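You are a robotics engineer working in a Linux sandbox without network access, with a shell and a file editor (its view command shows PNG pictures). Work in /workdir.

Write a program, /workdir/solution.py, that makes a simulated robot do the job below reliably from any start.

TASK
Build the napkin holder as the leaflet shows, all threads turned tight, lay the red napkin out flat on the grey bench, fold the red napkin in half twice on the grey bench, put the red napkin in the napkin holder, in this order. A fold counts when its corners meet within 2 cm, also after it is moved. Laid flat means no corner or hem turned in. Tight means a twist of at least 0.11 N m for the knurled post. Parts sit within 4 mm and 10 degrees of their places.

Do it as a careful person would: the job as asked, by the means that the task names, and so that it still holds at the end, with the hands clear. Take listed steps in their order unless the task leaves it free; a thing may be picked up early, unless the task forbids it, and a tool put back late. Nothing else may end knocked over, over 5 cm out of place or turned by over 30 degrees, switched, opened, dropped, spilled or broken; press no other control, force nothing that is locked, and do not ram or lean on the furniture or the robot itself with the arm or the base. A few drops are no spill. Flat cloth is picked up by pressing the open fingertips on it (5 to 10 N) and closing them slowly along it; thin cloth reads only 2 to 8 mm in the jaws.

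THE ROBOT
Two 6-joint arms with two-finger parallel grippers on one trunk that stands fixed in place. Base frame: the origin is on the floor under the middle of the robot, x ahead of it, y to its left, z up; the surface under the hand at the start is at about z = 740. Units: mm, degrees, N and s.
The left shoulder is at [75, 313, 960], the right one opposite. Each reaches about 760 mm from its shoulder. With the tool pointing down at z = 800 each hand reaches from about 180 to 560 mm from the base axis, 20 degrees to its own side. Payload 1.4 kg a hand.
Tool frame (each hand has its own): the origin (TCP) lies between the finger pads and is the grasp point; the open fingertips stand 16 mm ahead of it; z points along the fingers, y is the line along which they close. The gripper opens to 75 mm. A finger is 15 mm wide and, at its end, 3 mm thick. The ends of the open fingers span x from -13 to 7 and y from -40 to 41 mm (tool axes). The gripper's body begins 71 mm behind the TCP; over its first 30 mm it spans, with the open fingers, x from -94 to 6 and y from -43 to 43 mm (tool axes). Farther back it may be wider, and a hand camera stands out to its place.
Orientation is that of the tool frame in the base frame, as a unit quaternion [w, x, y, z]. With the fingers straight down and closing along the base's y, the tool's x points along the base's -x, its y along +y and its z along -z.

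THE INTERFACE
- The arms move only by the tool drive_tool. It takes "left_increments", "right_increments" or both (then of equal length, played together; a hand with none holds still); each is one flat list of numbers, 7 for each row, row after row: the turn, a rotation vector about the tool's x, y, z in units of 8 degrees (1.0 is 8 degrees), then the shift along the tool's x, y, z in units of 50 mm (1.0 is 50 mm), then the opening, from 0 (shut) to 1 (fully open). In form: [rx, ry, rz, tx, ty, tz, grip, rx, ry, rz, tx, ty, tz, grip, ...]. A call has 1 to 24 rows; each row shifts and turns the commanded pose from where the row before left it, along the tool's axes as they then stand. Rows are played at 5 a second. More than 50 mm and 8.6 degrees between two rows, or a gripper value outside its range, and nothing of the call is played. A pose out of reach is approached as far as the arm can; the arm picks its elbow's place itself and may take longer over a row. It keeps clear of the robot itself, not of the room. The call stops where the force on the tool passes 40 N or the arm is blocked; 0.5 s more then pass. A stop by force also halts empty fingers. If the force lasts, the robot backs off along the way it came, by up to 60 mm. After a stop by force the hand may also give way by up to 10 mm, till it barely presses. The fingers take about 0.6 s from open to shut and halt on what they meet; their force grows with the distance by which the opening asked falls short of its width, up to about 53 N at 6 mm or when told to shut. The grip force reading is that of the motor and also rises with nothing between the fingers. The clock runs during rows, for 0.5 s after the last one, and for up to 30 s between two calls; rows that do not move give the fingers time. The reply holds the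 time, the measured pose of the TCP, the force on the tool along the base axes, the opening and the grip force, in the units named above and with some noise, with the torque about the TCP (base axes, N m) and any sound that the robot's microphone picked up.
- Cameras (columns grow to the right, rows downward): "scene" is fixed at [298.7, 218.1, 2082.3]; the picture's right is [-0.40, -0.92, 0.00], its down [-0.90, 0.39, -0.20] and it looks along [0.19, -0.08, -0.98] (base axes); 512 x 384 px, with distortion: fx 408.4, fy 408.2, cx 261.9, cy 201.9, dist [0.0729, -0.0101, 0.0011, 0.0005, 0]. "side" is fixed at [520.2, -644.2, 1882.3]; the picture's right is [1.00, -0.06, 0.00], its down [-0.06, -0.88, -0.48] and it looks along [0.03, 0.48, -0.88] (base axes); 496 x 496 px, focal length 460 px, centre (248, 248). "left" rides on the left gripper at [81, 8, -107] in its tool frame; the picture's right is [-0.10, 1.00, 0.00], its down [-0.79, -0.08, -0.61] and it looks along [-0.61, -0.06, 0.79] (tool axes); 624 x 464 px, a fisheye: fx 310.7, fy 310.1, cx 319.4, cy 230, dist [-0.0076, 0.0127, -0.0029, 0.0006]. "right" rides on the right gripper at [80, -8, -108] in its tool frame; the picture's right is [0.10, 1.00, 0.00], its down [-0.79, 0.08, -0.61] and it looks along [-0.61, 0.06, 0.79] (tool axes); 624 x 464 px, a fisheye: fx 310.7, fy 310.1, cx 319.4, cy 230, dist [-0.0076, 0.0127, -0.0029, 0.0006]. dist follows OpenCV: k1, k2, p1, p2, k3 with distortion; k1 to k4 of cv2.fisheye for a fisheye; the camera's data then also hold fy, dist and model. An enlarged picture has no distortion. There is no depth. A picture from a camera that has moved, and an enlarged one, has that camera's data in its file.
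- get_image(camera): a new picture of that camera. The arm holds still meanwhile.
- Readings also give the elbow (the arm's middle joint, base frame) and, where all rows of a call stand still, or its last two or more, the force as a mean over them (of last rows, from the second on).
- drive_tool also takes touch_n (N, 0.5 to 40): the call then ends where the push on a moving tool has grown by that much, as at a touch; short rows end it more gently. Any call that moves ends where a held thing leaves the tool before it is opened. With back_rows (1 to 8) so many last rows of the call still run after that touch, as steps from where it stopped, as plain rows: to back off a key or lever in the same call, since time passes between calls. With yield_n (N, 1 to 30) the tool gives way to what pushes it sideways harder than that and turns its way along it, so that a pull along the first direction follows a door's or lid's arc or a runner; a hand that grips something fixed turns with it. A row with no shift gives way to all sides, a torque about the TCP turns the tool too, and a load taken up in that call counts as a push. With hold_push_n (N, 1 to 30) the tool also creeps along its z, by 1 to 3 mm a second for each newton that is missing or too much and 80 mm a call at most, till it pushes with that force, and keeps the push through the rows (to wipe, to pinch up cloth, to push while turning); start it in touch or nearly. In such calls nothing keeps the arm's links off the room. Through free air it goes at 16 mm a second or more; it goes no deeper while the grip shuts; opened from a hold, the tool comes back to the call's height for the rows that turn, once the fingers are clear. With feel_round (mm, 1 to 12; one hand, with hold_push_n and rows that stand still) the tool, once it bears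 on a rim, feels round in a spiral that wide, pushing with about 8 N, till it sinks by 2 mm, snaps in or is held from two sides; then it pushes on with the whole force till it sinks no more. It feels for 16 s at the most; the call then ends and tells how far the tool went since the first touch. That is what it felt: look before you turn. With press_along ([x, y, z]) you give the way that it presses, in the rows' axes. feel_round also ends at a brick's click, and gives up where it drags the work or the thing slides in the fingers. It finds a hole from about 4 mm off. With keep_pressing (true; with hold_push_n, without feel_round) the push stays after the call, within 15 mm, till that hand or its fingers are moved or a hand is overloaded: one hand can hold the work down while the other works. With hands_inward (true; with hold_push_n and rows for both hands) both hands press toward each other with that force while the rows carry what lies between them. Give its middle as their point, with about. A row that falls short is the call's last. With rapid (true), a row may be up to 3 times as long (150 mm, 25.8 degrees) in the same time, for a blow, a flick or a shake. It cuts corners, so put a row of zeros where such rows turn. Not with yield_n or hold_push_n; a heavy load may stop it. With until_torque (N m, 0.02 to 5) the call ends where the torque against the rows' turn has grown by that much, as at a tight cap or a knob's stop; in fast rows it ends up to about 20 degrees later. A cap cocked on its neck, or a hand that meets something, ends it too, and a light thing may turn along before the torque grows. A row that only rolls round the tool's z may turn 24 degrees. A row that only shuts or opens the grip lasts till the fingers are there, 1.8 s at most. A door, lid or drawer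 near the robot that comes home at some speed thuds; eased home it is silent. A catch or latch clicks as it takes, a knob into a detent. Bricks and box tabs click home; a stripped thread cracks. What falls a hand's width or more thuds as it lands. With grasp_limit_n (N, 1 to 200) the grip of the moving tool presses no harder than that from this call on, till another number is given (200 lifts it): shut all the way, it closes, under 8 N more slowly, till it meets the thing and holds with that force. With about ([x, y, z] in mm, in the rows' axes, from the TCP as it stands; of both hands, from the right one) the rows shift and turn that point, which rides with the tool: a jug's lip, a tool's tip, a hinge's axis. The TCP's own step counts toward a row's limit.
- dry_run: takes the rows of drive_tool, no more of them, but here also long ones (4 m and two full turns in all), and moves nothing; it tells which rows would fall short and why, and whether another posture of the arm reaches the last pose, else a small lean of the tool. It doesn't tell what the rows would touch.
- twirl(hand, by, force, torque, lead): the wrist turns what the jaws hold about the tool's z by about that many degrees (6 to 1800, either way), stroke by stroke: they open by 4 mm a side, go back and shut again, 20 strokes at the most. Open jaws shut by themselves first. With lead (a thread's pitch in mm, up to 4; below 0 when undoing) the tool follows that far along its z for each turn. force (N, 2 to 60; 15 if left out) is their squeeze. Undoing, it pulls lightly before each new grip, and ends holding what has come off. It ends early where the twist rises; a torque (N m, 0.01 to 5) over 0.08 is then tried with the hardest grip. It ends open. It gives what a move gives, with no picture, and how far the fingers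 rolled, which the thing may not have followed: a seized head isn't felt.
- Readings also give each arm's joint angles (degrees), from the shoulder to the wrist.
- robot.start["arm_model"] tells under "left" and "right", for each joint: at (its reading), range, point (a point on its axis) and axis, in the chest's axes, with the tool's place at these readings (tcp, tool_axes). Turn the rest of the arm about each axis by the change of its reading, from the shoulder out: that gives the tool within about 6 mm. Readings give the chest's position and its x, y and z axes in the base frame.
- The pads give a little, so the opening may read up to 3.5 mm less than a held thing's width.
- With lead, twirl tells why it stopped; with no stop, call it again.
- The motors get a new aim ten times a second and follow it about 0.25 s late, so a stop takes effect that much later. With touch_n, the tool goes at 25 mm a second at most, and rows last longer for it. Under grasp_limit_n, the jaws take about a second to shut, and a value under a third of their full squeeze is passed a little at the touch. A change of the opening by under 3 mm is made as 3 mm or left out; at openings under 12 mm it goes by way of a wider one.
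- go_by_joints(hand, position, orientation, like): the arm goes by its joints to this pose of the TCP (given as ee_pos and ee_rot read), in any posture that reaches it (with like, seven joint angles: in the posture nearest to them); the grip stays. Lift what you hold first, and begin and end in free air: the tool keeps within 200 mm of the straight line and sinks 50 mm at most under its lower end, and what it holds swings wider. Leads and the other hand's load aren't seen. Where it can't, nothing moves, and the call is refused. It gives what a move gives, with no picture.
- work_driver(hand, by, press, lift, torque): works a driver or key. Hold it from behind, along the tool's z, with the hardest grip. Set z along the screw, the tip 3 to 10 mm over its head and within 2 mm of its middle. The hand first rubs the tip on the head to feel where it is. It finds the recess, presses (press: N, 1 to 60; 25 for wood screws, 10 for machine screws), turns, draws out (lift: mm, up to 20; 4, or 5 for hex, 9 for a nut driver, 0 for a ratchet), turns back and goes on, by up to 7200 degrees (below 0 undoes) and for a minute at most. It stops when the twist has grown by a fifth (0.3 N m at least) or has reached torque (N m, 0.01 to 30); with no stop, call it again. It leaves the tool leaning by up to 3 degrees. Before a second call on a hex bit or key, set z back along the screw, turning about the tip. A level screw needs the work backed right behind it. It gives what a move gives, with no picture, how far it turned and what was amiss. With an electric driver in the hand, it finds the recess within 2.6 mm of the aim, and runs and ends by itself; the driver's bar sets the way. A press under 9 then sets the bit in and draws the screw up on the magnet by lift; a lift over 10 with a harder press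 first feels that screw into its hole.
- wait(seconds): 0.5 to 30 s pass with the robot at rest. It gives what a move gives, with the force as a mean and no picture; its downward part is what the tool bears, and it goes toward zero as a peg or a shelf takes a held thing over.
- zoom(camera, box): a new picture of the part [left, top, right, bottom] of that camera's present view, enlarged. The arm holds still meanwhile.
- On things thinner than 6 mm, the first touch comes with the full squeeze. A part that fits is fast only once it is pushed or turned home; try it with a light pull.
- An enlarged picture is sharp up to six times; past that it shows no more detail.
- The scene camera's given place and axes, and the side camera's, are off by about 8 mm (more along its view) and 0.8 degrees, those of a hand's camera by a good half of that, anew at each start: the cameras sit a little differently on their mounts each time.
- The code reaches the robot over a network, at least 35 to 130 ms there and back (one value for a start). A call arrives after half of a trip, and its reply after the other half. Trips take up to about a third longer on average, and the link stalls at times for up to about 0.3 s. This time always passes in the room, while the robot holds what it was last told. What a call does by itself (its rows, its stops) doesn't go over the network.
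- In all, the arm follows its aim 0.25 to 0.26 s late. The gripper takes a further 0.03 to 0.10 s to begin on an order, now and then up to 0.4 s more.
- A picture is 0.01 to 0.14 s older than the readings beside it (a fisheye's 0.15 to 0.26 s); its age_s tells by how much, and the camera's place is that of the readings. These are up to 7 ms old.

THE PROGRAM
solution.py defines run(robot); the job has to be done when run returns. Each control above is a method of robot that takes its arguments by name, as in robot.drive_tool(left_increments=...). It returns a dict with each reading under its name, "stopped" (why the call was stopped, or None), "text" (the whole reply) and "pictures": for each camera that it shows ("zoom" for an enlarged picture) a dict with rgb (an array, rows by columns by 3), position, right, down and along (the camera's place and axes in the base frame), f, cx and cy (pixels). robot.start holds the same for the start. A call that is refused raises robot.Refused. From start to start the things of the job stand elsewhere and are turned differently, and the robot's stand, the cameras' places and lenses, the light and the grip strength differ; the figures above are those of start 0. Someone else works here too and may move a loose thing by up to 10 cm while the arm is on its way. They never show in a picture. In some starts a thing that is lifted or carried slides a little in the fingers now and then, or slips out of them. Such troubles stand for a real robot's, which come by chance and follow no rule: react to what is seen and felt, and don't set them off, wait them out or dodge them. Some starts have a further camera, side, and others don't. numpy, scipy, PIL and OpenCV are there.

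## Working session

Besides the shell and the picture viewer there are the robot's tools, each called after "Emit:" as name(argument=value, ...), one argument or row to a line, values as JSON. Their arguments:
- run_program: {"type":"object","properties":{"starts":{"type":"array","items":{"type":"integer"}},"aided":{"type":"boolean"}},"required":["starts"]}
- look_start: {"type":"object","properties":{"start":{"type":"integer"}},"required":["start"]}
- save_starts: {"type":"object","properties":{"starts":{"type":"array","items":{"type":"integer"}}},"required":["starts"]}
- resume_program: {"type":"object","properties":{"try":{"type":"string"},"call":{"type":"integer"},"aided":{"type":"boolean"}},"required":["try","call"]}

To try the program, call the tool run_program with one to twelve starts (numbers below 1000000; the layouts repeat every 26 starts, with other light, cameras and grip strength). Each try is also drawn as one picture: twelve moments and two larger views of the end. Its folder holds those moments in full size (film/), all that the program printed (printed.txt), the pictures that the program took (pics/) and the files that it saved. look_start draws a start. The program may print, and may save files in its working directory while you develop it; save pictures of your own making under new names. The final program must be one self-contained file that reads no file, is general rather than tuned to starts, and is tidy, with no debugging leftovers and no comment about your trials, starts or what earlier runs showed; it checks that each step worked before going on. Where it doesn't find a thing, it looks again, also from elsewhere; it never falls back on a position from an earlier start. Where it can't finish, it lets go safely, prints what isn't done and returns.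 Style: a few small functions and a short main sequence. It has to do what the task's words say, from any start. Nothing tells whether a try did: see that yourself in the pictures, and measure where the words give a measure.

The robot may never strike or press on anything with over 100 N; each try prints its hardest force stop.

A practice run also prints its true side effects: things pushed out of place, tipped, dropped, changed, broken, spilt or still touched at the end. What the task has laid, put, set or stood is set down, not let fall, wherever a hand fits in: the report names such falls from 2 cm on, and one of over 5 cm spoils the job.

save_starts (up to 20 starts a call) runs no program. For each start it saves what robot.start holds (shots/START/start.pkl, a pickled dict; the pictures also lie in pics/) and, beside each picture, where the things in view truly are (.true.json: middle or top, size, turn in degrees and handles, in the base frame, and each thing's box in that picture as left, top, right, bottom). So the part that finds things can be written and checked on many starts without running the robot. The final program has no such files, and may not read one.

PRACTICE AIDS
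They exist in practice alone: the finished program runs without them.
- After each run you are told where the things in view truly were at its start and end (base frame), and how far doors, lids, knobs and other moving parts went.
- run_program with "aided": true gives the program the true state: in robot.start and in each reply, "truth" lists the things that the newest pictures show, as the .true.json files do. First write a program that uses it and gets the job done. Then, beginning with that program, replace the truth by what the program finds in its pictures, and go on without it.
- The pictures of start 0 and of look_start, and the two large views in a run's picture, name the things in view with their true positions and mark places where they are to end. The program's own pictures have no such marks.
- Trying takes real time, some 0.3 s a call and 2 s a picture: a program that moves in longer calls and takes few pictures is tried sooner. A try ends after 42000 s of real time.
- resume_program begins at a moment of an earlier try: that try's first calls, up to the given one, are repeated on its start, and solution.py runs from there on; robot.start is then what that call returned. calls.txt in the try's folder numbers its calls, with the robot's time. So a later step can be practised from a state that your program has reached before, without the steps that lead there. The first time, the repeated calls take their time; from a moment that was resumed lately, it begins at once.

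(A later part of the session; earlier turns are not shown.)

Emit:
run_program(
  starts=[8,11,16,21,19,24,14,7],
  aided=true,
)

```text
start 8: the program ran to its end; ended at 1595 s after 1521 calls; force stops 0; side effects: none; picture: runs/057_start8/film.png
truly, at the start (base frame, mm): napkin holder middle [523.0, -342.0, 752.0], turned 75.0 degrees; name plate middle [291.0, 477.0, 769.0], turned -104.0 degrees; wire rail middle [477.0, 466.0, 778.0], turned -104.0 degrees; knurled post middle [356.0, 544.0, 756.0], turned 10.0 degrees; wire rail middle [460.0, 398.0, 778.0], turned -104.0 degrees; knurled post middle [406.0, 316.0, 751.0], turned 87.0 degrees; red napkin middle [411.0, 100.0, 759.0], its own corners [[458.0, 125.0, 741.0], [488.0, 13.0, 741.0], [351.0, 32.0, 741.0], [333.0, 243.0, 741.0]], 23% lying open; grey bench top [598.0, 30.0, 740.0], turned -90.0 degrees; napkin holder top [523.0, -342.0, 752.0], turned 75.0 degrees; rail board middle [415.0, 446.0, 755.0], turned -104.0 degrees
truly, at the end (base frame, mm): napkin holder middle [479.0, -335.0, 752.0], turned 62.0 degrees; name plate middle [251.0, 376.0, 760.0], turned -113.0 degrees; wire rail middle [418.0, -450.0, 782.0], turned 62.0 degrees; knurled post middle [392.0, -222.0, 780.0], turned -70.0 degrees; wire rail middle [539.0, -220.0, 782.0], turned 62.0 degrees; knurled post middle [336.0, -328.0, 780.0], turned -113.0 degrees; red napkin middle [411.0, 100.0, 759.0], its own corners [[458.0, 125.0, 741.0], [488.0, 13.0, 741.0], [351.0, 32.0, 741.0], [333.0, 243.0, 741.0]], 23% lying open; grey bench top [598.0, 30.0, 740.0], turned -90.0 degrees; napkin holder top [479.0, -335.0, 752.0], turned 62.0 degrees; leaflet middle [839.0, -249.0, 873.0], turned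 -88.0 degrees; teal t-shirt middle [832.0, 200.0, 781.0], its own corners (two of the hem, then the upper outer ends) [[788.0, 64.0, 742.0], [813.0, 200.0, 741.0], [909.0, 114.0, 743.0], [753.0, 130.0, 741.0]], the middle of its top edge [841.0, 339.0, 749.0], 13% lying open
EXC Failed('I could not fit a name plate') ['run:2329', 'run:2429', 'build_holder:1990', 'persist:1981']

start 11: the program ran to its end; ended at 633 s after 477 calls; force stops 0; side effects: none; picture: runs/057_start11/film.png
truly, at the start (base frame, mm): napkin holder middle [503.0, -443.0, 752.0], turned 88.0 degrees; name plate middle [421.0, 345.0, 769.0], turned -110.0 degrees; wire rail middle [605.0, 315.0, 778.0], turned -110.0 degrees; knurled post middle [527.0, 320.0, 760.0], turned 72.0 degrees; wire rail middle [581.0, 249.0, 778.0], turned -110.0 degrees; knurled post middle [341.0, 263.0, 751.0], turned 38.0 degrees; red napkin middle [532.0, -27.0, 758.0], its own corners [[565.0, 5.0, 741.0], [623.0, -92.0, 744.0], [531.0, -133.0, 741.0], [401.0, 71.0, 741.0]], 27% lying open; grey bench top [698.0, -120.0, 740.0], turned -90.0 degrees; napkin holder top [503.0, -443.0, 752.0], turned 88.0 degrees; rail board middle [542.0, 301.0, 755.0], turned -110.0 degrees
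truly, at the end (base frame, mm): napkin holder middle [458.0, -448.0, 752.0], turned 96.0 degrees; name plate middle [587.0, -433.0, 772.0], turned -84.0 degrees; wire rail middle [472.0, -577.0, 782.0], turned -84.0 degrees; knurled post middle [322.0, -402.0, 780.0], turned -160.0 degrees; wire rail middle [444.0, -318.0, 782.0], turned -84.0 degrees; knurled post middle [335.0, -521.0, 780.0], turned 129.0 degrees; red napkin middle [471.0, -68.0, 758.0], its own corners [[507.0, 21.0, 741.0], [586.0, -54.0, 743.0], [538.0, -175.0, 741.0], [355.0, 20.0, 741.0]], 27% lying open; grey bench top [698.0, -120.0, 740.0], turned -90.0 degrees; napkin holder top [458.0, -448.0, 752.0], turned 96.0 degrees; rail board middle [538.0, 301.0, 755.0], turned -110.0 degrees
built 477 633

start 16: the program ran to its end; ended at 1416 s after 1364 calls; force stops 1, the hardest at 40 N; side effects: none; picture: runs/057_start16/film.png
truly, at the start (base frame, mm): napkin holder middle [538.0, -457.0, 752.0], turned 99.0 degrees; name plate middle [363.0, 298.0, 769.0], turned -88.0 degrees; wire rail middle [544.0, 339.0, 778.0], turned -88.0 degrees; knurled post middle [608.0, 300.0, 760.0], turned -59.0 degrees; wire rail middle [546.0, 269.0, 778.0], turned -88.0 degrees; knurled post middle [441.0, 125.0, 751.0], turned -63.0 degrees; red napkin middle [543.0, -75.0, 758.0], its own corners [[575.0, -11.0, 741.0], [653.0, -103.0, 745.0], [507.0, -134.0, 741.0], [419.0, 35.0, 741.0]], 32% lying open; grey bench top [698.0, -120.0, 740.0], turned -90.0 degrees; napkin holder top [538.0, -457.0, 752.0], turned 99.0 degrees; rail board middle [490.0, 302.0, 755.0], turned -88.0 degrees
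truly, at the end (base frame, mm): napkin holder middle [498.0, -459.0, 752.0], turned 109.0 degrees; name plate middle [621.0, -417.0, 772.0], turned -70.0 degrees; wire rail middle [541.0, -582.0, 782.0], turned 110.0 degrees; knurled post middle [355.0, -446.0, 780.0], turned -92.0 degrees; wire rail middle [454.0, -337.0, 782.0], turned -71.0 degrees; knurled post middle [395.0, -559.0, 780.0], turned 67.0 degrees; red napkin middle [543.0, -75.0, 758.0], its own corners [[575.0, -11.0, 741.0], [653.0, -103.0, 745.0], [507.0, -134.0, 741.0], [419.0, 35.0, 741.0]], 32% lying open; grey bench top [698.0, -120.0, 740.0], turned -90.0 degrees; napkin holder top [498.0, -459.0, 752.0], turned 109.0 degrees; leaflet middle [923.0, -470.0, 873.0], turned -83.0 degrees; rail board middle [490.0, 302.0, 755.0], turned -88.0 degrees
EXC Failed('I could not fit a name plate') ['run:2329', 'run:2429', 'build_holder:1990', 'persist:1981']

start 21: the program ran to its end; ended at 903 s after 607 calls; force stops 0; side effects: none; picture: runs/057_start21/film.png
truly, at the start (base frame, mm): napkin holder middle [452.0, -365.0, 752.0], turned -25.0 degrees; name plate middle [220.0, 283.0, 769.0], turned -82.0 degrees; wire rail middle [396.0, 342.0, 778.0], turned -82.0 degrees; knurled post middle [342.0, 221.0, 757.0], turned -28.0 degrees; wire rail middle [406.0, 273.0, 778.0], turned -82.0 degrees; knurled post middle [401.0, 136.0, 751.0], turned -104.0 degrees; red napkin middle [457.0, -10.0, 757.0], its own corners [[494.0, 35.0, 741.0], [542.0, -74.0, 744.0], [451.0, -112.0, 741.0], [341.0, 107.0, 741.0]], 30% lying open; grey bench top [548.0, -70.0, 740.0], turned -90.0 degrees; napkin holder top [452.0, -365.0, 752.0], turned -25.0 degrees; rail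 board middle [347.0, 300.0, 755.0], turned -82.0 degrees
truly, at the end (base frame, mm): napkin holder middle [427.0, -363.0, 752.0], turned -24.0 degrees; name plate middle [375.0, -482.0, 772.0], turned -24.0 degrees; wire rail middle [308.0, -310.0, 782.0], turned -24.0 degrees; knurled post middle [534.0, -268.0, 780.0], turned -92.0 degrees; wire rail middle [545.0, -415.0, 782.0], turned 156.0 degrees; knurled post middle [424.0, -220.0, 780.0], turned 26.0 degrees; red napkin middle [457.0, -10.0, 757.0], its own corners [[494.0, 35.0, 741.0], [542.0, -74.0, 744.0], [451.0, -112.0, 741.0], [341.0, 107.0, 741.0]], 30% lying open; grey bench top [548.0, -70.0, 740.0], turned -90.0 degrees; napkin holder top [427.0, -363.0, 752.0], turned -24.0 degrees; rail board middle [346.0, 300.0, 755.0], turned -82.0 degrees
built 607 903

start 19: the program ran to its end; ended at 803 s after 669 calls; force stops 0; side effects: none; picture: runs/057_start19/film.png
truly, at the start (base frame, mm): napkin holder middle [399.0, -265.0, 752.0], turned 2.0 degrees; name plate middle [217.0, 411.0, 769.0], turned -84.0 degrees; wire rail middle [395.0, 465.0, 778.0], turned -84.0 degrees; knurled post middle [298.0, 352.0, 760.0], turned -40.0 degrees; wire rail middle [403.0, 395.0, 778.0], turned -84.0 degrees; knurled post middle [180.0, 363.0, 751.0], turned 176.0 degrees; red napkin middle [383.0, 66.0, 758.0], its own corners [[417.0, 91.0, 741.0], [483.0, 8.0, 751.0], [388.0, -43.0, 741.0], [258.0, 171.0, 741.0]], 26% lying open; grey bench top [548.0, 30.0, 740.0], turned -90.0 degrees; napkin holder top [399.0, -265.0, 752.0], turned 2.0 degrees; rail board middle [344.0, 424.0, 755.0], turned -84.0 degrees
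truly, at the end (base frame, mm): napkin holder middle [398.0, -262.0, 752.0], turned 1.0 degrees; name plate middle [217.0, 411.0, 769.0], turned -84.0 degrees; wire rail middle [374.0, 236.0, 743.0], turned 56.0 degrees; knurled post middle [335.0, -134.0, 780.0], turned -18.0 degrees; wire rail middle [329.0, -116.0, 755.0], turned -92.0 degrees; knurled post middle [455.0, -131.0, 780.0], turned 101.0 degrees; red napkin middle [383.0, 65.0, 757.0], its own corners [[417.0, 91.0, 741.0], [483.0, 8.0, 752.0], [380.0, -48.0, 741.0], [258.0, 171.0, 741.0]], 27% lying open; grey bench top [548.0, 30.0, 740.0], turned -90.0 degrees; napkin holder top [398.0, -262.0, 752.0], turned 1.0 degrees; rail board middle [344.0, 424.0, 755.0], turned -84.0 degrees; leaflet middle [718.0, -294.0, 873.0], turned -105.0 degrees
EXC Failed('I could not fit a rail') ['run:2329', 'run:2429', 'build_holder:1990', 'persist:1981']

start 24: the program ran to its end; ended at 1153 s after 1105 calls; force stops 0; side effects: none; picture: runs/057_start24/film.png
truly, at the start (base frame, mm): napkin holder middle [486.0, -257.0, 752.0], turned -97.0 degrees; name plate middle [358.0, 464.0, 769.0], turned -79.0 degrees; wire rail middle [531.0, 533.0, 778.0], turned -79.0 degrees; knurled post middle [359.0, 379.0, 757.0], turned -148.0 degrees; wire rail middle [544.0, 464.0, 778.0], turned -79.0 degrees; knurled post middle [506.0, 401.0, 755.0], turned 0.0 degrees; red napkin middle [453.0, 189.0, 762.0], its own corners [[496.0, 220.0, 740.0], [535.0, 120.0, 741.0], [419.0, 118.0, 746.0], [359.0, 324.0, 741.0]], 22% lying open; grey bench top [648.0, 80.0, 740.0], turned -90.0 degrees; napkin holder top [486.0, -257.0, 752.0], turned -97.0 degrees; rail board middle [483.0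, 488.0, 755.0], turned -79.0 degrees
truly, at the end (base frame, mm): napkin holder middle [399.0, -324.0, 752.0], turned -83.0 degrees; name plate middle [270.0, -341.0, 772.0], turned 98.0 degrees; wire rail middle [382.0, -195.0, 782.0], turned -83.0 degrees; knurled post middle [520.0, -248.0, 780.0], turned -96.0 degrees; wire rail middle [415.0, -453.0, 782.0], turned -83.0 degrees; knurled post middle [535.0, -367.0, 780.0], turned -161.0 degrees; red napkin middle [451.0, 196.0, 759.0], its own corners [[496.0, 220.0, 740.0], [536.0, 120.0, 741.0], [373.0, 169.0, 757.0], [354.0, 327.0, 741.0]], 23% lying open; grey bench top [648.0, 80.0, 740.0], turned -90.0 degrees; napkin holder top [399.0, -324.0, 752.0], turned -83.0 degrees
EXC Failed('I could not fit a name plate') ['run:2329', 'run:2429', 'build_holder:1990', 'persist:1981']

start 14: the program ran to its end; ended at 942 s after 791 calls; force stops 0; side effects: none; picture: runs/057_start14/film.png
truly, at the start (base frame, mm): napkin holder middle [437.0, -298.0, 752.0], turned -122.0 degrees; name plate middle [284.0, 411.0, 769.0], turned -92.0 degrees; wire rail middle [468.0, 439.0, 778.0], turned -92.0 degrees; knurled post middle [289.0, 495.0, 757.0], turned 114.0 degrees; wire rail middle [466.0, 369.0, 778.0], turned -92.0 degrees; knurled post middle [457.0, 323.0, 757.0], turned -28.0 degrees; red napkin middle [434.0, 101.0, 759.0], its own corners [[484.0, 131.0, 740.0], [519.0, 39.0, 755.0], [391.0, 11.0, 741.0], [346.0, 251.0, 741.0]], 30% lying open; grey bench top [598.0, 30.0, 740.0], turned -90.0 degrees; napkin holder top [437.0, -298.0, 752.0], turned -122.0 degrees; rail board middle [412.0, 406.0, 755.0], turned -92.0 degrees
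truly, at the end (base frame, mm): napkin holder middle [365.0, -299.0, 752.0], turned -120.0 degrees; name plate middle [290.0, 50.0, 742.0], turned 138.0 degrees; wire rail middle [430.0, -187.0, 782.0], turned -120.0 degrees; knurled post middle [447.0, -416.0, 780.0], turned -2.0 degrees; wire rail middle [300.0, -411.0, 782.0], turned -120.0 degrees; knurled post middle [508.0, -312.0, 780.0], turned 42.0 degrees; red napkin middle [434.0, 101.0, 758.0], its own corners [[484.0, 131.0, 740.0], [519.0, 39.0, 754.0], [391.0, 11.0, 741.0], [345.0, 253.0, 741.0]], 30% lying open; grey bench top [598.0, 30.0, 740.0], turned -90.0 degrees; napkin holder top [365.0, -299.0, 752.0], turned -120.0 degrees; rail board middle [411.0, 406.0, 755.0], turned -92.0 degrees
EXC Failed('I could not fit a name plate') ['run:2329', 'run:2429', 'build_holder:1990', 'persist:1981']

start 7: the program ran to its end; ended at 657 s after 486 calls; force stops 0; side effects: none; picture: runs/057_start7/film.png
truly, at the start (base frame, mm): napkin holder middle [378.0, -262.0, 752.0], turned -8.0 degrees; name plate middle [306.0, 424.0, 769.0], turned -99.0 degrees; wire rail middle [492.0, 428.0, 778.0], turned -99.0 degrees; knurled post middle [431.0, 280.0, 751.0], turned 63.0 degrees; wire rail middle [480.0, 359.0, 778.0], turned -99.0 degrees; knurled post middle [402.0, 241.0, 751.0], turned -81.0 degrees; red napkin middle [360.0, 31.0, 759.0], its own corners [[412.0, 88.0, 740.0], [462.0, -13.0, 747.0], [355.0, -49.0, 741.0], [248.0, 133.0, 741.0]], 26% lying open; grey bench top [548.0, 30.0, 740.0], turned -90.0 degrees; napkin holder top [378.0, -262.0, 752.0], turned -8.0 degrees; rail board middle [432.0, 402.0, 755.0], turned -99.0 degrees
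truly, at the end (base frame, mm): napkin holder middle [373.0, -255.0, 752.0], turned -8.0 degrees; name plate middle [354.0, -384.0, 772.0], turned -8.0 degrees; wire rail middle [245.0, -236.0, 782.0], turned -8.0 degrees; knurled post middle [333.0, -117.0, 780.0], turned -122.0 degrees; wire rail middle [502.0, -273.0, 782.0], turned 172.0 degrees; knurled post middle [451.0, -135.0, 780.0], turned 104.0 degrees; red napkin middle [360.0, 31.0, 759.0], its own corners [[412.0, 88.0, 740.0], [462.0, -13.0, 747.0], [355.0, -49.0, 741.0], [248.0, 133.0, 741.0]], 26% lying open; grey bench top [548.0, 30.0, 740.0], turned -90.0 degrees; napkin holder top [373.0, -255.0, 752.0], turned -8.0 degrees; rail board middle [430.0, 403.0, 755.0], turned -99.0 degrees
built 486 657
```

```bash
cd /workdir && cat dev/mis.sh | head -5; bash dev/mis.sh 057 | cut -c1-420; for s in 16 24; do grep -n "push name\|stands\|seated\|name plate 0\|name plate 1\|Trying\|holder 0.[0-6]" runs/057_start$s/log.txt | sed -n '/push name/,$p' | head -8 | cut -c1-150; done
```

```text
#!/bin/bash
for d in runs/$1_start*; do echo "== ${d##*start}: $(grep -h 'Trying' $d/log.txt | sed 's/Trying again: //; s/the //g; s/ hand//; s/name //' | uniq -c | awk '{$1=($1>1?$1"x":""); print}' | tr -d '\n' | cut -c1-${2:-420})"; done
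== 11: 
== 14:  a plate does not go into its seat.2x right is blocked.8x no can get at a plate.
== 16:  a rail is not where it was. holder is not where it was. a plate is not where it was.2x plate is not in its slot. holder is not where it was.2x plate is not in its slot. right missed a plate.2x plate is not in its slot. right missed a plate.
== 19:  no can get at a post. right missed a post. post sits badly in left. left missed a rail. right cannot reach [280. -45. 767.].2x right missed a rail. left missed a rail. right missed a rail.2x left missed a rail. right missed a rail. left missed a rail. right missed a rail.
== 21:  right does not see post.10x a plate is not where it was.
== 24: 2x holder is not where it was. a plate is not where it was. holder is not where it was.4x a plate is not where it was. holder is not where it was. a plate is not where it was. holder is not where it was.
== 7: 
== 8: 6x a rail does not come up as it should. rail sits badly in left. a plate is not where it was.10x a plate is nowhere to be seen.
189:   push name plate 0 [-0.6  0.7  0.6  0.3  0.2  0.1] [3.8 1.  3.4] 1.7 err [ 0.1 -1.1  6.4] tilt 1/0
194:   stands [-0.2 -0.2 -0.1 -0.3 -0.2  0. ]
195:   t99 holder 0.55
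196:Trying again: the holder is not where it was.
200:   t102 name plate 0.00 a2
201:   t103 name plate 0.85 a0
204:   t104 name plate 0.91 a2
207:   t105 name plate 0.94 a0
201:   push name plate 0 [-0.8  1.3  0.7  0.2 -0.1 -0.1] [2.6 1.5 3.4] 1.9 err [-2.  -5.6  2.2] tilt 1/1
206:   stands [-0.3  0.9 -0.4  0.7  0.9 -0.5]
207:   t100 holder 0.53
208:Trying again: the holder is not where it was.
212:   t103 name plate 0.00 a2
213:   t104 name plate 0.80 a7
216:   t105 name plate 1.00 a7
219:   t106 name plate 0.79 a7
```

```bash
cd /workdir && f() { grep -v "^   t[0-9]* \([01]\|holder [01]\)\|stroke\|seat \[" runs/057_start$1/log.txt | sed -n "/$2/,\$p" | head -$3 | cut -c1-130; }; f 8 "checkpoint fit a rail" 22; echo; f 21 "fit a name plate" 14; echo; f 14 "fit a name plate" 26; sh dev/t.sh 4 400 057_start16 97-99 057_start24 99-100
```

```text
[checkpoint fit a rail: call 281]
   t33 rail 0.99 a0
       err [0.2 1.6 0.4] tilt 1/0
   pick left 7.6048654508771385 164 20
   t34 board 1.00
   t35 rail 0.91 a0
       err [ 1.2  3.  -0.9] tilt 3/0
   pick left 6.832824340976868 164 20
   t36 rail 0.84 a0
   t37 board 0.39
Trying again: a rail does not come up as it should.
[checkpoint fit a rail: call 308]
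   t40 rail 0.99 a0
       err [2.3 1.2 0.4] tilt 0/0
   pick left 8.21572517981679 164 20
   t41 board 1.00
   t42 rail 0.91 a0
       err [ 2.4  3.6 -1.9] tilt 3/0
   pick left 7.020995672934597 164 20
   t43 rail 0.43 a7
   t44 rail 0.91 a0
   t45 board 0.44

[checkpoint fit a name plate: call 405]
   t68 name plate 0.45 a7
       err [ 0.3  2.5 -0. ] tilt 0/0
   pick right 7.986856470368805 52 18
   t69 board 0.59
   t70 name plate 0.08 a2
Trying again: a name plate is not where it was.
[checkpoint fit a name plate: call 418]
   t73 name plate 0.45 a7
       err [ 0.3  2.5 -0. ] tilt 0/0
   pick right 7.914183476043458 24 18
   t74 board 0.79
   t75 name plate 0.16 a2
   t76 name plate 0.08 a2

[checkpoint fit a name plate: call 407]
   meeting 11.380488134754344 12
   t58 name plate 0.71 a7
   t59 name plate 0.70 a7
       err [  6.  -13.    1.6] tilt 15/12
[checkpoint fit a name plate: call 424]
   t60 name plate 0.73 a7
   seen [-0.1  1.  65.   1.7 -0.3  2.4] E [-0.2 10.5  2. ] tilt 2/2
   seen [-0.3  1.2 64.5  1.9 -0.2  2.4] E [-0.4 10.6  1.5] tilt 2/2
   push name plate 0 [-0.4  1.3 50.7  2.   0.   2.8] [-0.4 -0.6 -0.1] 50.7 err [ -1.8 -16.1   1.6] tilt 2/2
   seen [ 0.2  1.  54.1  1.7  0.   2.6] E [-0.7 10.   2. ] tilt 2/2
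   push name plate 1 [-0.7  1.1 41.   1.7  0.1  2.5] [ 1.2 -0.7  0. ] 41.0 err [ -1.5 -15.1   0.7] tilt 2/2
   push name plate 2 [-0.9  0.9 29.9  1.6  0.1  2.4] [-0.6  0.7  1.1] 30.3 err [ -1.3 -16.    0.7] tilt 2/2
   push name plate 3 [ 0.4  0.6 30.3  1.6  0.   2.6] [-2.   0.1  2.7] 31.3 err [ -1.2 -15.1   1.1] tilt 2/2
   seen [ 0.1 -1.5 37.9  1.4  0.1  2.2] E [0.1 8.1 1.9] tilt 1/2
   push name plate 4 [-0.5 -1.6 26.   1.4  0.1  2.2] [ 0.4 -0.5  0. ] 26.0 err [ -1.4 -14.3   0.5] tilt 1/2
   push name plate 5 [ 0.7 -1.  27.   1.3 -0.3  2.2] [0.3 1.2 0.6] 27.2 err [ -0.8 -14.4   0.5] tilt 1/1
   push name plate 6 [-0.7 -1.  14.8  1.4 -0.1  2.1] [-1.   0.1  1.4] 15.3 err [ -1.6 -14.    0.3] tilt 1/1
   seen [-0.2 -2.6 16.2  1.3 -0.5  2.5] E [1.  6.6 0.2] tilt 1/1
   push name plate 7 [ 0.7 -6.8 10.5 -0.8 -0.8  2.5] [-1.6  0.4  8.9] 13.6 err [ -1.5 -13.3  -1.7] tilt 2/1
   push name plate 8 [  3.1 -11.1   9.1  -2.4  -1.6   3.1] [-2.5  0.8 17.6] 15.4 err [ -3.5 -14.   -2. ] tilt 4/3
   push name plate 9 [ 2.  -9.5  9.6 -1.4 -0.7  2.9] [-1.4  1.4 17.5] 15.8 err [ -2.5 -13.6  -1.5] tilt 2/2
   seen [  0.7 -17.5  11.7  -1.8   0.5   2.5] E [ 0.4 -0.1  0.7] tilt 2/2
   push name plate 10 [ -0.7 -17.4  11.8  -1.9   0.6   2.4] [-2.1  1.9 12.5] 16.1 err [ 0.7 -9.2 -1.7] tilt 2/2
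   push name plate 11 [  0.5 -17.6  11.8  -1.8   0.5   2.5] [-0.8  2.5  9.8] 15.1 err [-0.2 -9.4 -1.7] tilt 2/2
Trying again: a name plate does not go into its seat.
```

View /workdir/a.png

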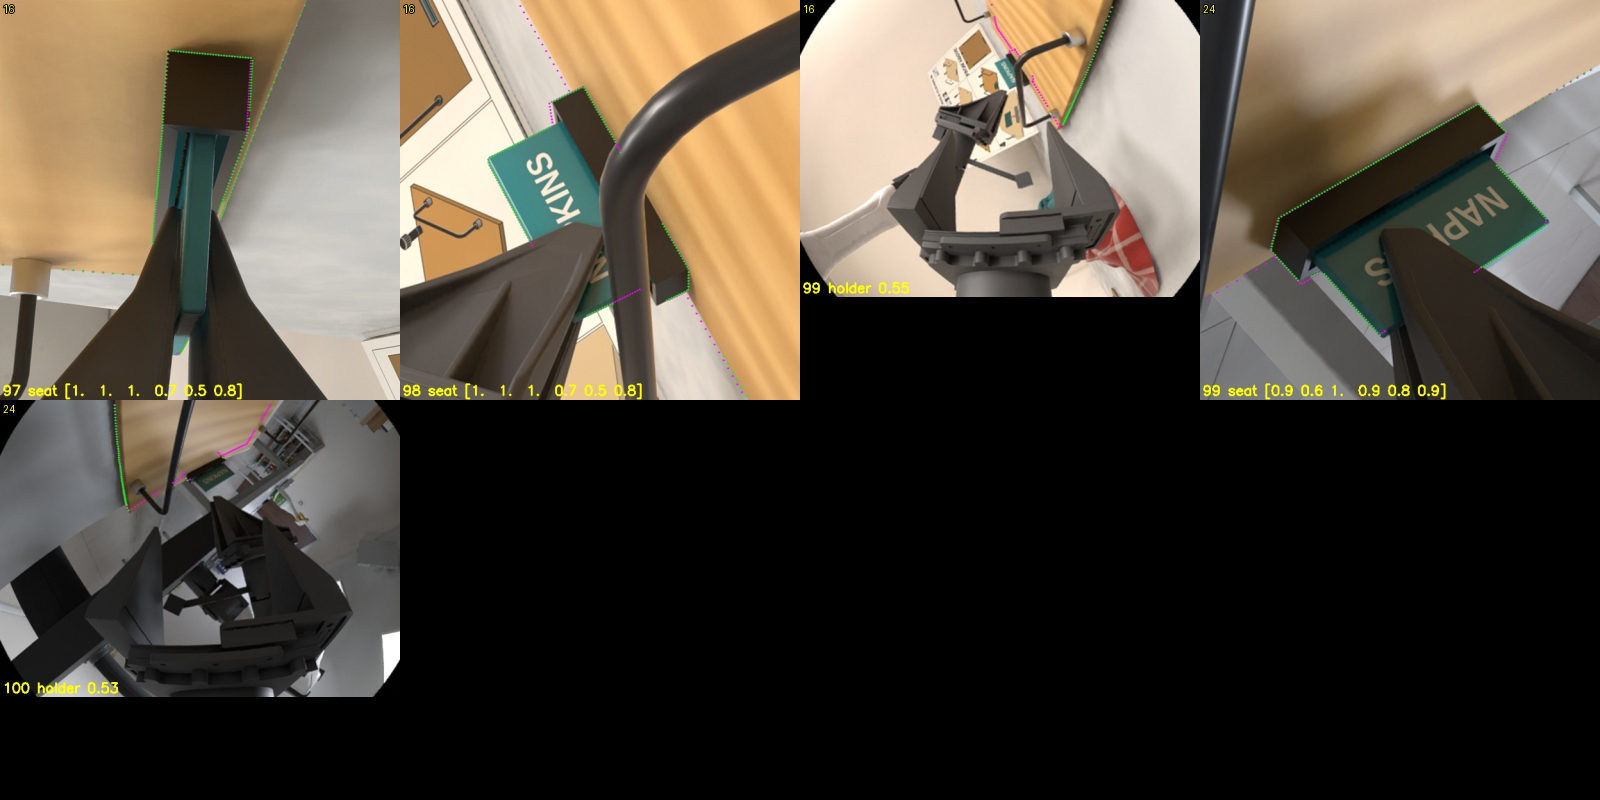

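```bash
cd /workdir/dev && python3 - <<'EOF'
from util import *
c=calls('057_start8')
print(untwist(RAIL.grips[164]), RAIL.grips[164][:3,2])
for i in range(290,308):
    k,a,r=c[i]
    T=r.get('truth',[]); b=[t for t in T if t['name']=='rail board']; w=[(t['centre'],t['tilt']) for t in T if t['name']=='wire rail' and 'centre' in t]
    if 'left_ee_pos' in r: print(i,k[:4],{k[0]:len(v)//7 for k,v in a.items() if 'incr' in k},np.round(r['left_ee_pos']),readpose(r,'left')[:3,2].round(2),r['left_grip_width'],r['left_grasp_force'],np.round(r['left_wrist_force']),[(t['centre'],t.get('tilt')) for t in b],w)
c=calls('057_start14')
n=0
for i in range(424,500):
    k,a,r=c[i]
    if k=='drive_tool' and ('reach' in r['text'] or r['stopped']) and n<3: print(i,r['text'][:330].replace('\n',' ')); n+=1; last=r
print(last['left_ee_pos'],last['right_ee_pos'],readpose(last,'right')[:3,:3].round(2),last['left_elbow'])
EOF
cd ..; f() { grep -v "^   t[0-9]* \([01]\|holder [01]\)\|stroke\|seat \[" runs/057_start$1/log.txt | sed -n "/$2/,\$p" | head -$3 | cut -c1-110; }; f 19 "checkpoint fit a post" 50
```

```text
[   2.57   52.     59.06  104.09 -104.09  -37.89] [-0.64  0.   -0.77]
290 driv {'l': 11} [506. 340. 872.] [ 0.18  0.65 -0.74] 35.5 0.0 [-2.  0.  0.] [([422.0, 445.0, 755.0], 0)] [([485.0, 464.0, 778.0], 0), ([466.0, 397.0, 778.0], 0)]
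293 driv {'l': 1} [519. 367. 836.] [ 0.13  0.64 -0.76] 20.6 0.1 [-3.  0.  0.] [([422.0, 445.0, 755.0], 0)] [([485.0, 464.0, 778.0], 0), ([466.0, 397.0, 778.0], 0)]
294 driv {'l': 1} [520. 364. 835.] [ 0.14  0.64 -0.76] 20.6 0.0 [1. 0. 1.] [([422.0, 445.0, 755.0], 0)] [([485.0, 464.0, 778.0], 0), ([466.0, 397.0, 778.0], 0)]
295 driv {'l': 1} [516. 363. 830.] [ 0.13  0.64 -0.76] 20.6 0.1 [-4.  2. -0.] [([422.0, 445.0, 755.0], 0)] [([485.0, 464.0, 778.0], 0), ([466.0, 397.0, 778.0], 0)]
296 driv {'l': 1} [517. 362. 832.] [ 0.13  0.64 -0.76] 20.6 0.0 [-2.  0.  0.] [([422.0, 445.0, 755.0], 0)] [([485.0, 464.0, 778.0], 0), ([466.0, 397.0, 778.0], 0)]
297 driv {'l': 3} [522. 376. 815.] [ 0.14  0.64 -0.76] 20.6 0.0 [-3. -0.  1.] [([422.0, 445.0, 755.0], 0)] [([485.0, 464.0, 778.0], 0), ([466.0, 397.0, 778.0], 0)]
298 driv {'l': 1} [521. 379. 812.] [ 0.14  0.64 -0.76] 20.6 0.0 [0. 0. 2.] [([422.0, 445.0, 755.0], 0)] [([485.0, 464.0, 778.0], 0), ([466.0, 397.0, 778.0], 0)]
299 driv {'l': 1} [520. 380. 810.] [ 0.13  0.64 -0.76] 20.6 0.0 [-2. -0.  0.] [([422.0, 445.0, 755.0], 0)] [([485.0, 464.0, 778.0], 0), ([466.0, 397.0, 778.0], 0)]
300 driv {'l': 2} [520. 379. 809.] [ 0.13  0.64 -0.76] 6.5 13.3 [ 2. -1.  1.] [([422.0, 445.0, 755.0], 0)] [([484.0, 464.0, 778.0], 0), ([466.0, 396.0, 779.0], 2)]
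301 driv {'l': 8} [515. 376. 860.] [ 0.11  0.62 -0.78] 6.5 13.8 [ 0.  0. -4.] [([426.0, 437.0, 781.0], 11)] [([488.0, 458.0, 803.0], 12), ([464.0, 392.0, 818.0], 12)]
302 driv {'l': 2} [516. 375. 860.] [ 0.11  0.61 -0.78] 5.8 56.1 [ 2. -0. -3.] [([427.0, 437.0, 780.0], 10)] [([489.0, 457.0, 804.0], 12), ([465.0, 391.0, 818.0], 11)]
306 driv {'l': 9} [521. 377. 815.] [ 0.13  0.63 -0.77] 5.4 56.2 [-3.  1.  3.] [([427.0, 447.0, 755.0], 0)] [([490.0, 463.0, 778.0], 0), ([468.0, 397.0, 781.0], 2)]
307 driv {'l': 2} [522. 378. 814.] [ 0.13  0.63 -0.77] 15.5 0.1 [-0. -1.  1.] [([427.0, 447.0, 755.0], 0)] [([489.0, 463.0, 778.0], 0), ([468.0, 397.0, 778.0], 0)]
425 time: 599.0 left_ee_pos: [217.2, 443.9, 974.5] left_ee_rot: [-0.01, -0.294, 0.955, -0.027] left_wrist_force: [-0.9, -0.5, -0.7] left_moment: [-0.02, -0.05, 0.01] left_grip_width: 13.0 left_grasp_force: 0.1 left_joint angles: [-42.6, -1.2, 0.0, 107.4, 76.1, 87.6, -8.4] left_elbow: [71.2, 310.0, 1224.0] right_ee_pos: [254.9, -236.
429 time: 604.5 left_ee_pos: [236.4, -48.7, 881.7] left_ee_rot: [0.023, 0.082, 0.868, -0.489] left_wrist_force: [0.2, 0.4, 0.9] left_moment: [0.06, 0.0, 0.02] left_grip_width: 75.0 left_grasp_force: 0.0 left_joint angles: [43.2, 15.5, 0.0, 137.3, -19.7, 49.5, 50.6] left_elbow: [126.1, 238.0, 1214.1] right_ee_pos: [254.5, -235.5, 839
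430 time: 605.3 left_ee_pos: [236.4, -48.7, 881.7] left_ee_rot: [0.023, 0.082, 0.868, -0.489] left_wrist_force: [-0.3, 0.2, 1.4] left_moment: [0.04, 0.0, 0.03] left_grip_width: 75.0 left_grasp_force: 0.0 left_joint angles: [43.2, 15.5, 0.0, 137.3, -19.7, 49.5, 50.6] left_elbow: [126.1, 238.0, 1214.1] right_ee_pos: [254.5, -235.5, 83
[236.4, -48.7, 881.7] [254.5, -235.5, 839.9] [[ 0.44  0.86  0.24]
 [ 0.62 -0.49  0.62]
 [ 0.65 -0.12 -0.75]] [126.1, 238.0, 1214.1]
[checkpoint fit a post: call 25]
   meeting 16.360550951294318 18
   t4 post 0.93 a0
   t5 post 0.79 a7
       err [-0.3 -0.6  1.4] tilt 32/33
[checkpoint fit a post: call 44]
   t6 post 0.79 a7
   seen [-0.8  0.2 27.2  0.9 -0.1  0. ] E [1.1 0.  1.1] tilt 1/2
   seen [ 1.4 -0.7 16.3  0.2 -0.   0.2] E [1.6 0.4 1.2] tilt 0/1
   push post 0 [ 0.3 -0.4  3.9 -0.1 -0.2 -0.2] [-0.6  0.5  5.2] 5.8 err [-1.7 -1.9  0.7] tilt 1/0
   [113 stopped] stopped in row 9 (right hand): the torque grew by the amount asked; the commanded pose is now
   pick left -1.0 0 20
   t13 board 1.00
   t14 rail 0.95 a0
       err [ 3.3  1.4 -3.2] tilt 2/0
   pick left -1.3366585604051986 0 20
   t15 rail 0.98 a0
   t16 board 1.00
[checkpoint fit a post: call 137]
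[checkpoint fit a post: call 143]
   pick left 7.532088885246354 164 20
   t17 board 1.00
   t18 rail 0.91 a0
       err [ 3.3  4.3 -1.6] tilt 1/0
   pick left 7.288698330286033 164 20
   t19 rail 0.96 a0
   t20 board 0.97
[checkpoint fit a post: call 157]
[checkpoint fit a post: call 163]
   pick left -8.49150561953051 2096 32.8
   t21 post 0.94 a0
       err [-2.9 -0.3 -2.6] tilt 86/84
   pick left -inf None None
Trying again: no hand can get at a post.
[checkpoint fit a post: call 166]
   t24 post 0.69 a7
   pick left -8.661329351535791 2096 32.8
   t25 post 0.90 a0
       err [-2.9 -1.4 -2.9] tilt 85/84
   pick left -11.836619253741253 2096 32.8
   t26 post 0.85 a0
[checkpoint fit a post: call 190]
   meeting 13.243521673939506 22
   t27 post 0.97 a0
   t28 post 0.88 a0
       err [-1.9  2.9 -3.1] tilt 50/49
Trying again: the right hand missed a post.
[checkpoint fit a post: call 204]
   t31 post 1.00 a0
   meeting -inf None
```

```bash
cd /workdir; f() { grep -v "^   t[0-9]* \([01]\|holder [01]\)\|stroke\|seat \[" runs/057_start$1/log.txt | sed -n "/$2/,\$p" | head -$3 | cut -c1-110; }; f 19 "checkpoint fit a rail" 44; cd dev; python3 - <<'EOF'
from util import *
c=calls('057_start14')
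for i in (429,430,431,435,440):
    k,a,r=c[i]; t=r['text']; j=t.find('chest axes'); print(i,k,t[j:][60:500].replace('\n',' '))
EOF
```

```text
[checkpoint fit a rail: call 362]
   t53 rail 0.08 a2
   t54 rail 0.45 a7
   t55 rail 0.95 a0
[checkpoint fit a rail: call 379]
   pick left -3.006138912940605 585 20
   t56 rail 0.99 a0
       err [ 0.4 -2.3 -0.7] tilt 115/115
   pick left -4.352057292151793 545 20
Trying again: the left hand missed a rail.
[checkpoint fit a rail: call 393]
   t59 rail 0.09 a2
   t60 rail 0.45 a7
   t61 rail 0.94 a0
   pick right -2.5982268997856606 257 20
   t62 rail 1.00 a0
       err [-1.4 -4.4 -0. ] tilt 119/118
   pick right -3.6200251090044215 277 20
Trying again: the right hand cannot reach [280. -45. 767.].
[checkpoint fit a rail: call 409]
   t65 rail 0.09 a2
   t66 rail 0.45 a7
   t67 rail 0.94 a0
   pick right -1.167005297042433 589 20
   t68 rail 1.00 a0
       err [ 1.2 -1.5 -0.3] tilt 118/118
   pick right -4.097345230673282 585 20
Trying again: the right hand missed a rail.
[checkpoint fit a rail: call 435]
   t71 rail 0.09 a2
   t72 rail 0.45 a7
   t73 rail 0.94 a0
   pick right -1.1561545796145642 358 20
   t74 rail 1.00 a0
       err [ 4.8 -3.2 -0.4] tilt 117/118
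   pick right -4.315450435166849 526 20
   t75 rail 0.99 a0
       err [-2.1 -2.5 -0.1] tilt 118/118
   pick right -2.8551640756339633 526 20
Trying again: the right hand missed a rail.
[checkpoint fit a rail: call 464]
   t78 rail 0.09 a2
   t79 rail 0.44 a7
   t80 rail 0.94 a0
429 drive_tool 0]]
430 drive_tool 0]]
431 drive_tool 0]]
435 get_image 
440 drive_tool 0]]
```

```bash
cd /workdir/dev; python3 - <<'EOF'
from util import *
import re
c=calls('057_start14')
for i in (425,429,430,431,440):
    k,a,r=c[i]; t=r['text']; print(i,k,[s[:300] for s in t.split('\n') if not re.match(r'(left|right)_|chest|time',s)])
c=calls('057_start19')
for i in range(226,362):
    k,a,r=c[i]
    w=[(t['centre'],t['tilt']) for t in r.get('truth',[]) if t['name']=='wire rail' and 'centre' in t]
    if 'left_ee_pos' in r and (i==226 or w!=lw): print(i,np.round(r['left_ee_pos']),r['left_grip_width'],np.round(r['right_ee_pos']),r['right_grip_width'],w)
    if 'left_ee_pos' in r: lw=w
EOF
cd ..; grep -v "^   t[0-9]* \([01]\|holder [01]\)\|stroke\|seat \[" runs/057_start19/log.txt | sed -n '/call 204/,/call 362/p' | cut -c1-100 | tail -28; sh dev/t.sh 3 400 057_start19 55-56 68
```

```text
425 drive_tool ["right hand out of reach, approached as far as the arm can: row 11 (row 11: the arm would meet the robot's body; short by 8.0 mm and 2.0 degrees)", "right joints allow a turn about the tool's z of: [0.0, -240.0]"]
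429 drive_tool ["right hand out of reach, approached as far as the arm can: row 1 (row 1: the arm would meet the robot's body; short by 11.0 mm and 1.0 degrees)", "right joints allow a turn about the tool's z of: [0.0, -240.0]"]
430 drive_tool ["right hand out of reach, approached as far as the arm can: row 1 (row 1: the arm would meet the robot's body; short by 27.0 mm and 2.0 degrees)", "right joints allow a turn about the tool's z of: [0.0, -240.0]"]
431 drive_tool ["right hand out of reach, approached as far as the arm can: row 1 (row 1: the arm would meet the robot's body; short by 27.0 mm and 2.0 degrees)", "right joints allow a turn about the tool's z of: [0.0, -240.0]"]
440 drive_tool ["right hand out of reach, approached as far as the arm can: row 1 (row 1: the arm would meet the robot's body; short by 37.0 mm and 2.0 degrees)", "right joints allow a turn about the tool's z of: [0.0, -240.0]"]
       err [ 3.8  1.8 -2.4] tilt 82/83
   pick left 7.323311119534135 757 29.6
   t36 post 0.89 a0
[checkpoint fit a post: call 242]
   meeting 31.54951999416412 18
   t37 post 0.92 a0
   t38 post 0.71 a7
       err [1.2 2.3 0. ] tilt 49/50
[checkpoint fit a post: call 257]
   t39 post 0.79 a7
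   seen [ 1.2 -0.2 27.6 -0.6 -0.9 -0.2] E [-1.4 -2.2 -3.5] tilt 1/2
   seen [ 1.9  1.7 19.9 -1.8 -0.3 -0.3] E [-1.3  0.8  1.8] tilt 2/2
   push post 0 [ 1.7 -0.7  2.8 -0.  -0.1  0. ] [-0.8 -0.7  2.6] 3.7 err [-0.9 -1.  -0.3] tilt 1/0
   [327 stopped] stopped in row 8 (right hand): the torque grew by the amount asked; the commanded p
   pick right 6.837791252260443 60 20
   t46 rail 0.45 a7
   t47 rail 0.57 a7
   t48 rail 0.14 a2
   t49 rail 0.19 a2
   pick right -23.494717806302116 197 20
   t50 rail 0.99 a0
       err [-5.1  1.1 -0.3] tilt 91/90
   pick right -5.053116969384206 547 20
   t51 rail 0.99 a0
       err [-2.2  1.8  5. ] tilt 91/90
   pick right -3.62931590115494 547 20
   t52 rail 0.97 a0
[checkpoint fit a rail: call 362]Traceback (most recent call last):
  File "<stdin>", line 10, in <module>
NameError: name 'lw' is not defined. Did you mean: 'w'?
```

View /workdir/a.png

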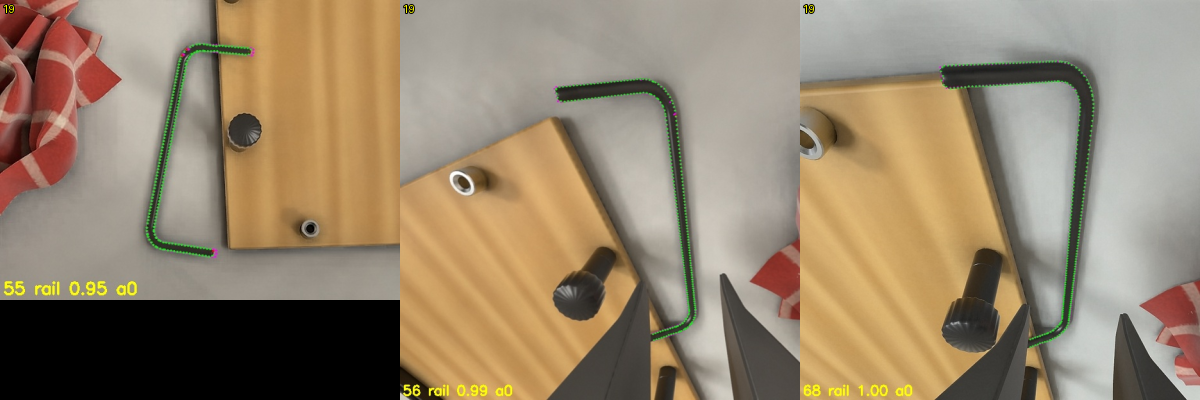

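```bash
cd /workdir && PYTHONPATH=dev python3 - <<'EOF'
from sub import sub
F='f_assemble.py'
sub(F, '''def seat_margins(room, part):
    """For each turn of a part and each of its last grips, the margin of reach and room at its seat."""
    hand, kind = room.rig.right, part.kind
    tools = (room.holder @ part.seat @ kind.turns)[:, None] @ kind.grips[:kind.last]''','''def seat_margins(room, part, grips):
    """For each turn of a part and each of some grips, the margin of reach and room at its seat."""
    hand, kind = room.rig.right, part.kind
    tools = (room.holder @ part.seat @ kind.turns)[:, None] @ grips''')
sub(F, '''    kind, margins = part.kind, seat_margins(room, part).max(0)
    grips, numbers = kind.grips[:kind.last], np.flatnonzero(margins > min(4, margins.max() - 6))''','''    grips = part.kind.grips[:part.kind.last]
    margins = seat_margins(room, part, grips).max(0)
    numbers = np.flatnonzero(margins > min(4, margins.max() - 6))''')
sub(F, '''    slack = np.minimum(hand.slack(tools), hand.slack(moved(tools, 45 * Z)))
    if kind is POST:''','''    slack = seat_margins(room, part, inv(hand.grasp)[None])[:, 0]
    if kind is POST:''')
sub(F, '''def close_on(room, hand, part, number, opening, squeeze=200):''', '''def close_on(room, hand, part, number, opening):''')
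sub(F, "not width - 5 < hand.jaws(0, grasp_limit_n=squeeze) < width + 3:\n        hand.jaws(opening, grasp_limit_n=200)", "not width - 5 < hand.jaws(0) < width + 3:\n        hand.jaws(opening)")
sub(F, '''    poses[1:5] = [p @ turn(Y, min(room.mishaps, 2) * (-1) ** i) for i, p in enumerate(poses[1:5])]
    hand.follow(poses[1:])''','''    rocking = [moved(hand.aim, 1.8 * i * Z) @ turn(Y, 2.5 * np.sin(i * np.pi / 2)) for i in range(1, 17)]
    hand.follow(rocking + poses[4:] if in_stands else poses[1:])''')
sub(F, '''def lift_out(room, hand, part):
    """Lift a gripped part, and return the way; one that lies under something is drawn out sideways first."""''','''def lift_out(room, hand, part, in_stands):
    """Lift a gripped part, and return the way. One that lies under something is drawn out sideways; one in stands is rocked so as not to jam."""''')
s=open('src/'+F).read()
a=s.index('def take('); b=s.index('def release')
s=s[:a]+'''def take(room, hand, part, number, opening):
    """Grip a part and lift it; see that it comes up, and that the parts board does not."""
    in_stands = part.on_board and part.kind is RAIL
    close_on(room, hand, part, number, opening)
    way = lift_out(room, hand, part, in_stands)
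    if not check_grasp(room, hand) or (in_stands and sight_board(room, hand.picture())[0] < 0.66):
        hand.follow(way[::-1])
        release(room, hand)
        raise Mishap(f"a {part.kind.name} does not come up as it should")


def pick_up(room, part):
    """Take a loose part with the hand that can best."""
    wanted, seen = seating_grips(room, part), None
    for _ in range(4):
        if seen is None:
            hand = max(room.rig.hands, key=lambda h: choose_pick(room, h, part, wanted)[0] + 1.5 * room.whims(None))
            park(room, room.rig.other(hand))
        score, number, opening = choose_pick(room, hand, part, wanted)
        print("   pick", hand.name, score, number, opening)
        require(number is not None, f"no hand can get at a {part.kind.name}")
        look = backed(part.pose @ part.kind.grips[number], LOOK_BACK)
        if seen is not None and np.all(np.array(apart(look, hand.pose)) < (25, 17)):
            part.pose = seen
            return take(room, hand, part, number, opening)
        travel(room, hand, look, opening + 16)
        seen = look_closely(room, part, hand.picture())
        if not part.on_board and part.pose[2, 2] < 0.9:
            part.pose = bedded(room, part.kind, part.pose)
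    raise Mishap(f"a {part.kind.name} does not lie still")


def first_to_take(room, part):
    """The part itself, or a rail that stands so close over it that the fingers do not get at it."""
    def margin(*without):
        return max(pick_margins(room, hand, part, without)[0].max() for hand in room.rig.hands)

    rails = [p for p in room.parts if p.kind is RAIL and p.on_board and part.kind is POST]
    if rails and (now := margin()) < min(room.mishaps, 4) - 1:
        return max([(now + 3, part)] + [(margin(rail), rail) for rail in rails], key=lambda option: option[0])[1]
    return part


'''+s[b:]
a=s.index('def put_down('); b=s.index('def pass_on')
s=s[:a]+'''def put_down(room, hand):
    """Lay the held part on an open spot of the bench, toward the left hand's side, and see how it has come to lie."""
    part = hand.part
    balls = np.r_[hand_balls(hand.width + 10), place_balls(hand.grasp, part.balls)]
    tools = ATTITUDES.copy()
    tools[:, :2, 3] = -(tools @ hand.grasp @ pose(part.kind.middle))[:, :2, 3]
    tools[:, 2, 3] = BENCH_Z + 3 - (place_balls(tools, balls) @ [0, 0, 1, -1]).min(1)
    heights = (tools @ hand.grasp @ pose(part.kind.middle))[:, 2, 3]
    spots = box(range(240, 561, 40), range(-440, 481, 40), (0,))
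    tools = np.concatenate([moved(tools[heights < heights.min() + 6], spot) for spot in spots[within(spots, room.bench, BENCH_SIZE / 2 - 70)]])
    tools = tools[np.minimum(hand.slack(tools), hand.slack(backed(tools, 45))) > 4]
    points = place_balls(tools @ hand.grasp, part.balls[::3])[..., :3]
    free = np.min([block.distance(points) for block in TRUNK + room.obstacles([part])[len(room.fixtures()):]], (0, 2))
    for tool in tools[np.argsort(norm(tools[:, :2, 3] - (380, 200)) / 12 - np.minimum(free, 55) + room.whims(len(tools)))[:600]]:
        if room.clearance(hand, moved(tool, 12 * Z), hand.width + 10, other=False)[0] > 12:
            park(room, room.rig.other(hand))
            travel(room, hand, moved(tool, 30 * Z))
            hand.settle(tool, 1.5)
            release(room, hand)
            return search(room, part)
    raise Mishap(f"there is no room to put a {part.kind.name} down")


'''+s[b:]
a=s.index('def slot_in('); b=s.index('# ---------------------------------------------------------------- building')
s=s[:a]+'''def slot_in(room, part, seat):
    """Stand the name plate in its slot; tells whether it is seen to sit right once the fingers are open."""
    hand, middle = room.rig.right, part.kind.middle
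    hand.go(push_in(room, part, seat, 6.0))
    hand.jaws(hand.width + 10)
    off = inv(sight_seat(room, part)) @ part.pose
    release(room, hand, 0)
    return norm(carry(off, middle) - middle) < 4 and abs(off[2, 1]) < np.sin(np.radians(5))


'''+s[b:]
open('src/'+F,'w').write(s)
sub(F, "def pick_margins(room, hand, part):", "def pick_margins(room, hand, part, without=()):")
sub(F, "opening, [part], other=False) - 0.1 * b", "opening, [part, *without], other=False) - 0.1 * b")
sub(F, '''            put_down(room, right)
            search(room, part)
        drag_holder''','''            put_down(room, right)
        drag_holder''')
sub(F, '''        put_down(room, right)
        search(room, part)
    else:''','''        put_down(room, right)
    else:''')
sub(F, '''        put_down(room, giver)
        raise Mishap(f"the {part.kind.name} sits badly in the left hand")''','''        return put_down(room, giver)''')
sub(F, '''        if hand.part:
            put_down(room, hand)
    search(room, part)''','''        if hand.part:
            return put_down(room, hand)
    search(room, part)''')
sub(F, '''    for part.pose in ([board @ part.stand] if share > 0.7 else []) + [last]:
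        if measure(room, part, view, (6, 6, 3), 8):''','''    for part.pose, mm in [(board @ part.stand, 6) for _ in range(share > 0.7)] + [(last, 6), (last, 14)]:
        if measure(room, part, view, (mm, mm, mm / 2), 8):''')
sub('e_parts.py', "Unknown(room.board, (7, 7, 3), (1.5, 1.5, 2.5))", "Unknown(room.board, (9, 9, 4), (1.5, 1.5, 2.5))")
sub('e_parts.py', "    share = fit([sight], [board], WIDE_SEARCH[2:])", "    share = fit([sight], [board], WIDE_SEARCH)")
EOF
sed -i 's/for part.pose, mm in \[(board @ part.stand, 6) for _ in range(share > 0.7)\] + \[(last, 6), (last, 14)\]:/for part.pose, mm in ([(board @ part.stand, 6)] if share > 0.7 else []) + [(last, 6), (last, 14)]:/' src/f_assemble.py
python3 build.py >/dev/null; cd dev; grep -n "checkpoint" ../runs/057_start14/log.txt | tail -3; python3 - <<'EOF'
from util import *
import glob,re,time
n=sorted(int(re.findall(r'ck_(\d+)',f)[0]) for f in glob.glob('/workdir/runs/057_start14/ck_*.pkl'))[-2]
room=ck('057_start14',n); part=room.parts[4]; print(part.middle,part.pose[:3,:3].round(2))
for h in room.rig.hands:
    m=pick_margins(room,h,part)[0]; tools=part.pose@PLATE.grips; print(h.name,m.max(),(tools[:,2,2]<-.3).sum(),h.slack(tools)[tools[:,2,2]<-.3].max())
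print([(b.centre.round(),b.half.round()) for b in room.heap+room.clutter])
room=ck('057_start21',418); part=room.parts[4]; c=calls('057_start21'); h=room.rig.right
for k,a,r in c[418:440]:
    if 'left_ee_pos' in r: h.update(r)
    if k=='get_image' and a['camera']=='right':
        v=h.mounted(View(r['pictures']['right'])); room.rig.zoom=lambda v,*a:v
        s,b=sight_board(room,v); print(s,untwist(inv(room.board)@b))
        for P,mm in ((b@part.stand,6),(room.board@part.stand,6),(room.board@part.stand,14)):
            part.pose=P; s,f=match(room,part,v,(mm,mm,mm/2),8); print(mm,s,at(f)-at(room.board@part.stand))
        break
EOF
```

```text
234:[checkpoint fit a name plate: call 731]
244:[checkpoint fit a name plate: call 751]
254:[checkpoint fit a name plate: call 771]
[283.93  64.54 742.18] [[-0.   -0.75  0.67]
 [ 0.    0.67  0.75]
 [-1.    0.01 -0.  ]]
left -27.31848681673131 20 60.48032624384483
right -27.007247844797256 20 35.90198225163246
[(array([400., 124., 740.]), array([ 69., 105.,   4.])), (array([830., 214., 740.]), array([109.,  83.,  60.])), (array([ 925., -162.,  740.]), array([ 32.,  10., 250.])), (array([ 860., -206.,  740.]), array([136.,  85., 250.]))]
0.7752808988764045 [-5.   -6.62  0.72 -1.57  1.72  0.8 ]
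6 0.0 [-6.63  2.07  4.19]
6 0.0 [0. 0. 0.]
14 0.7358490566037735 [-21.01   0.69   3.36]
```

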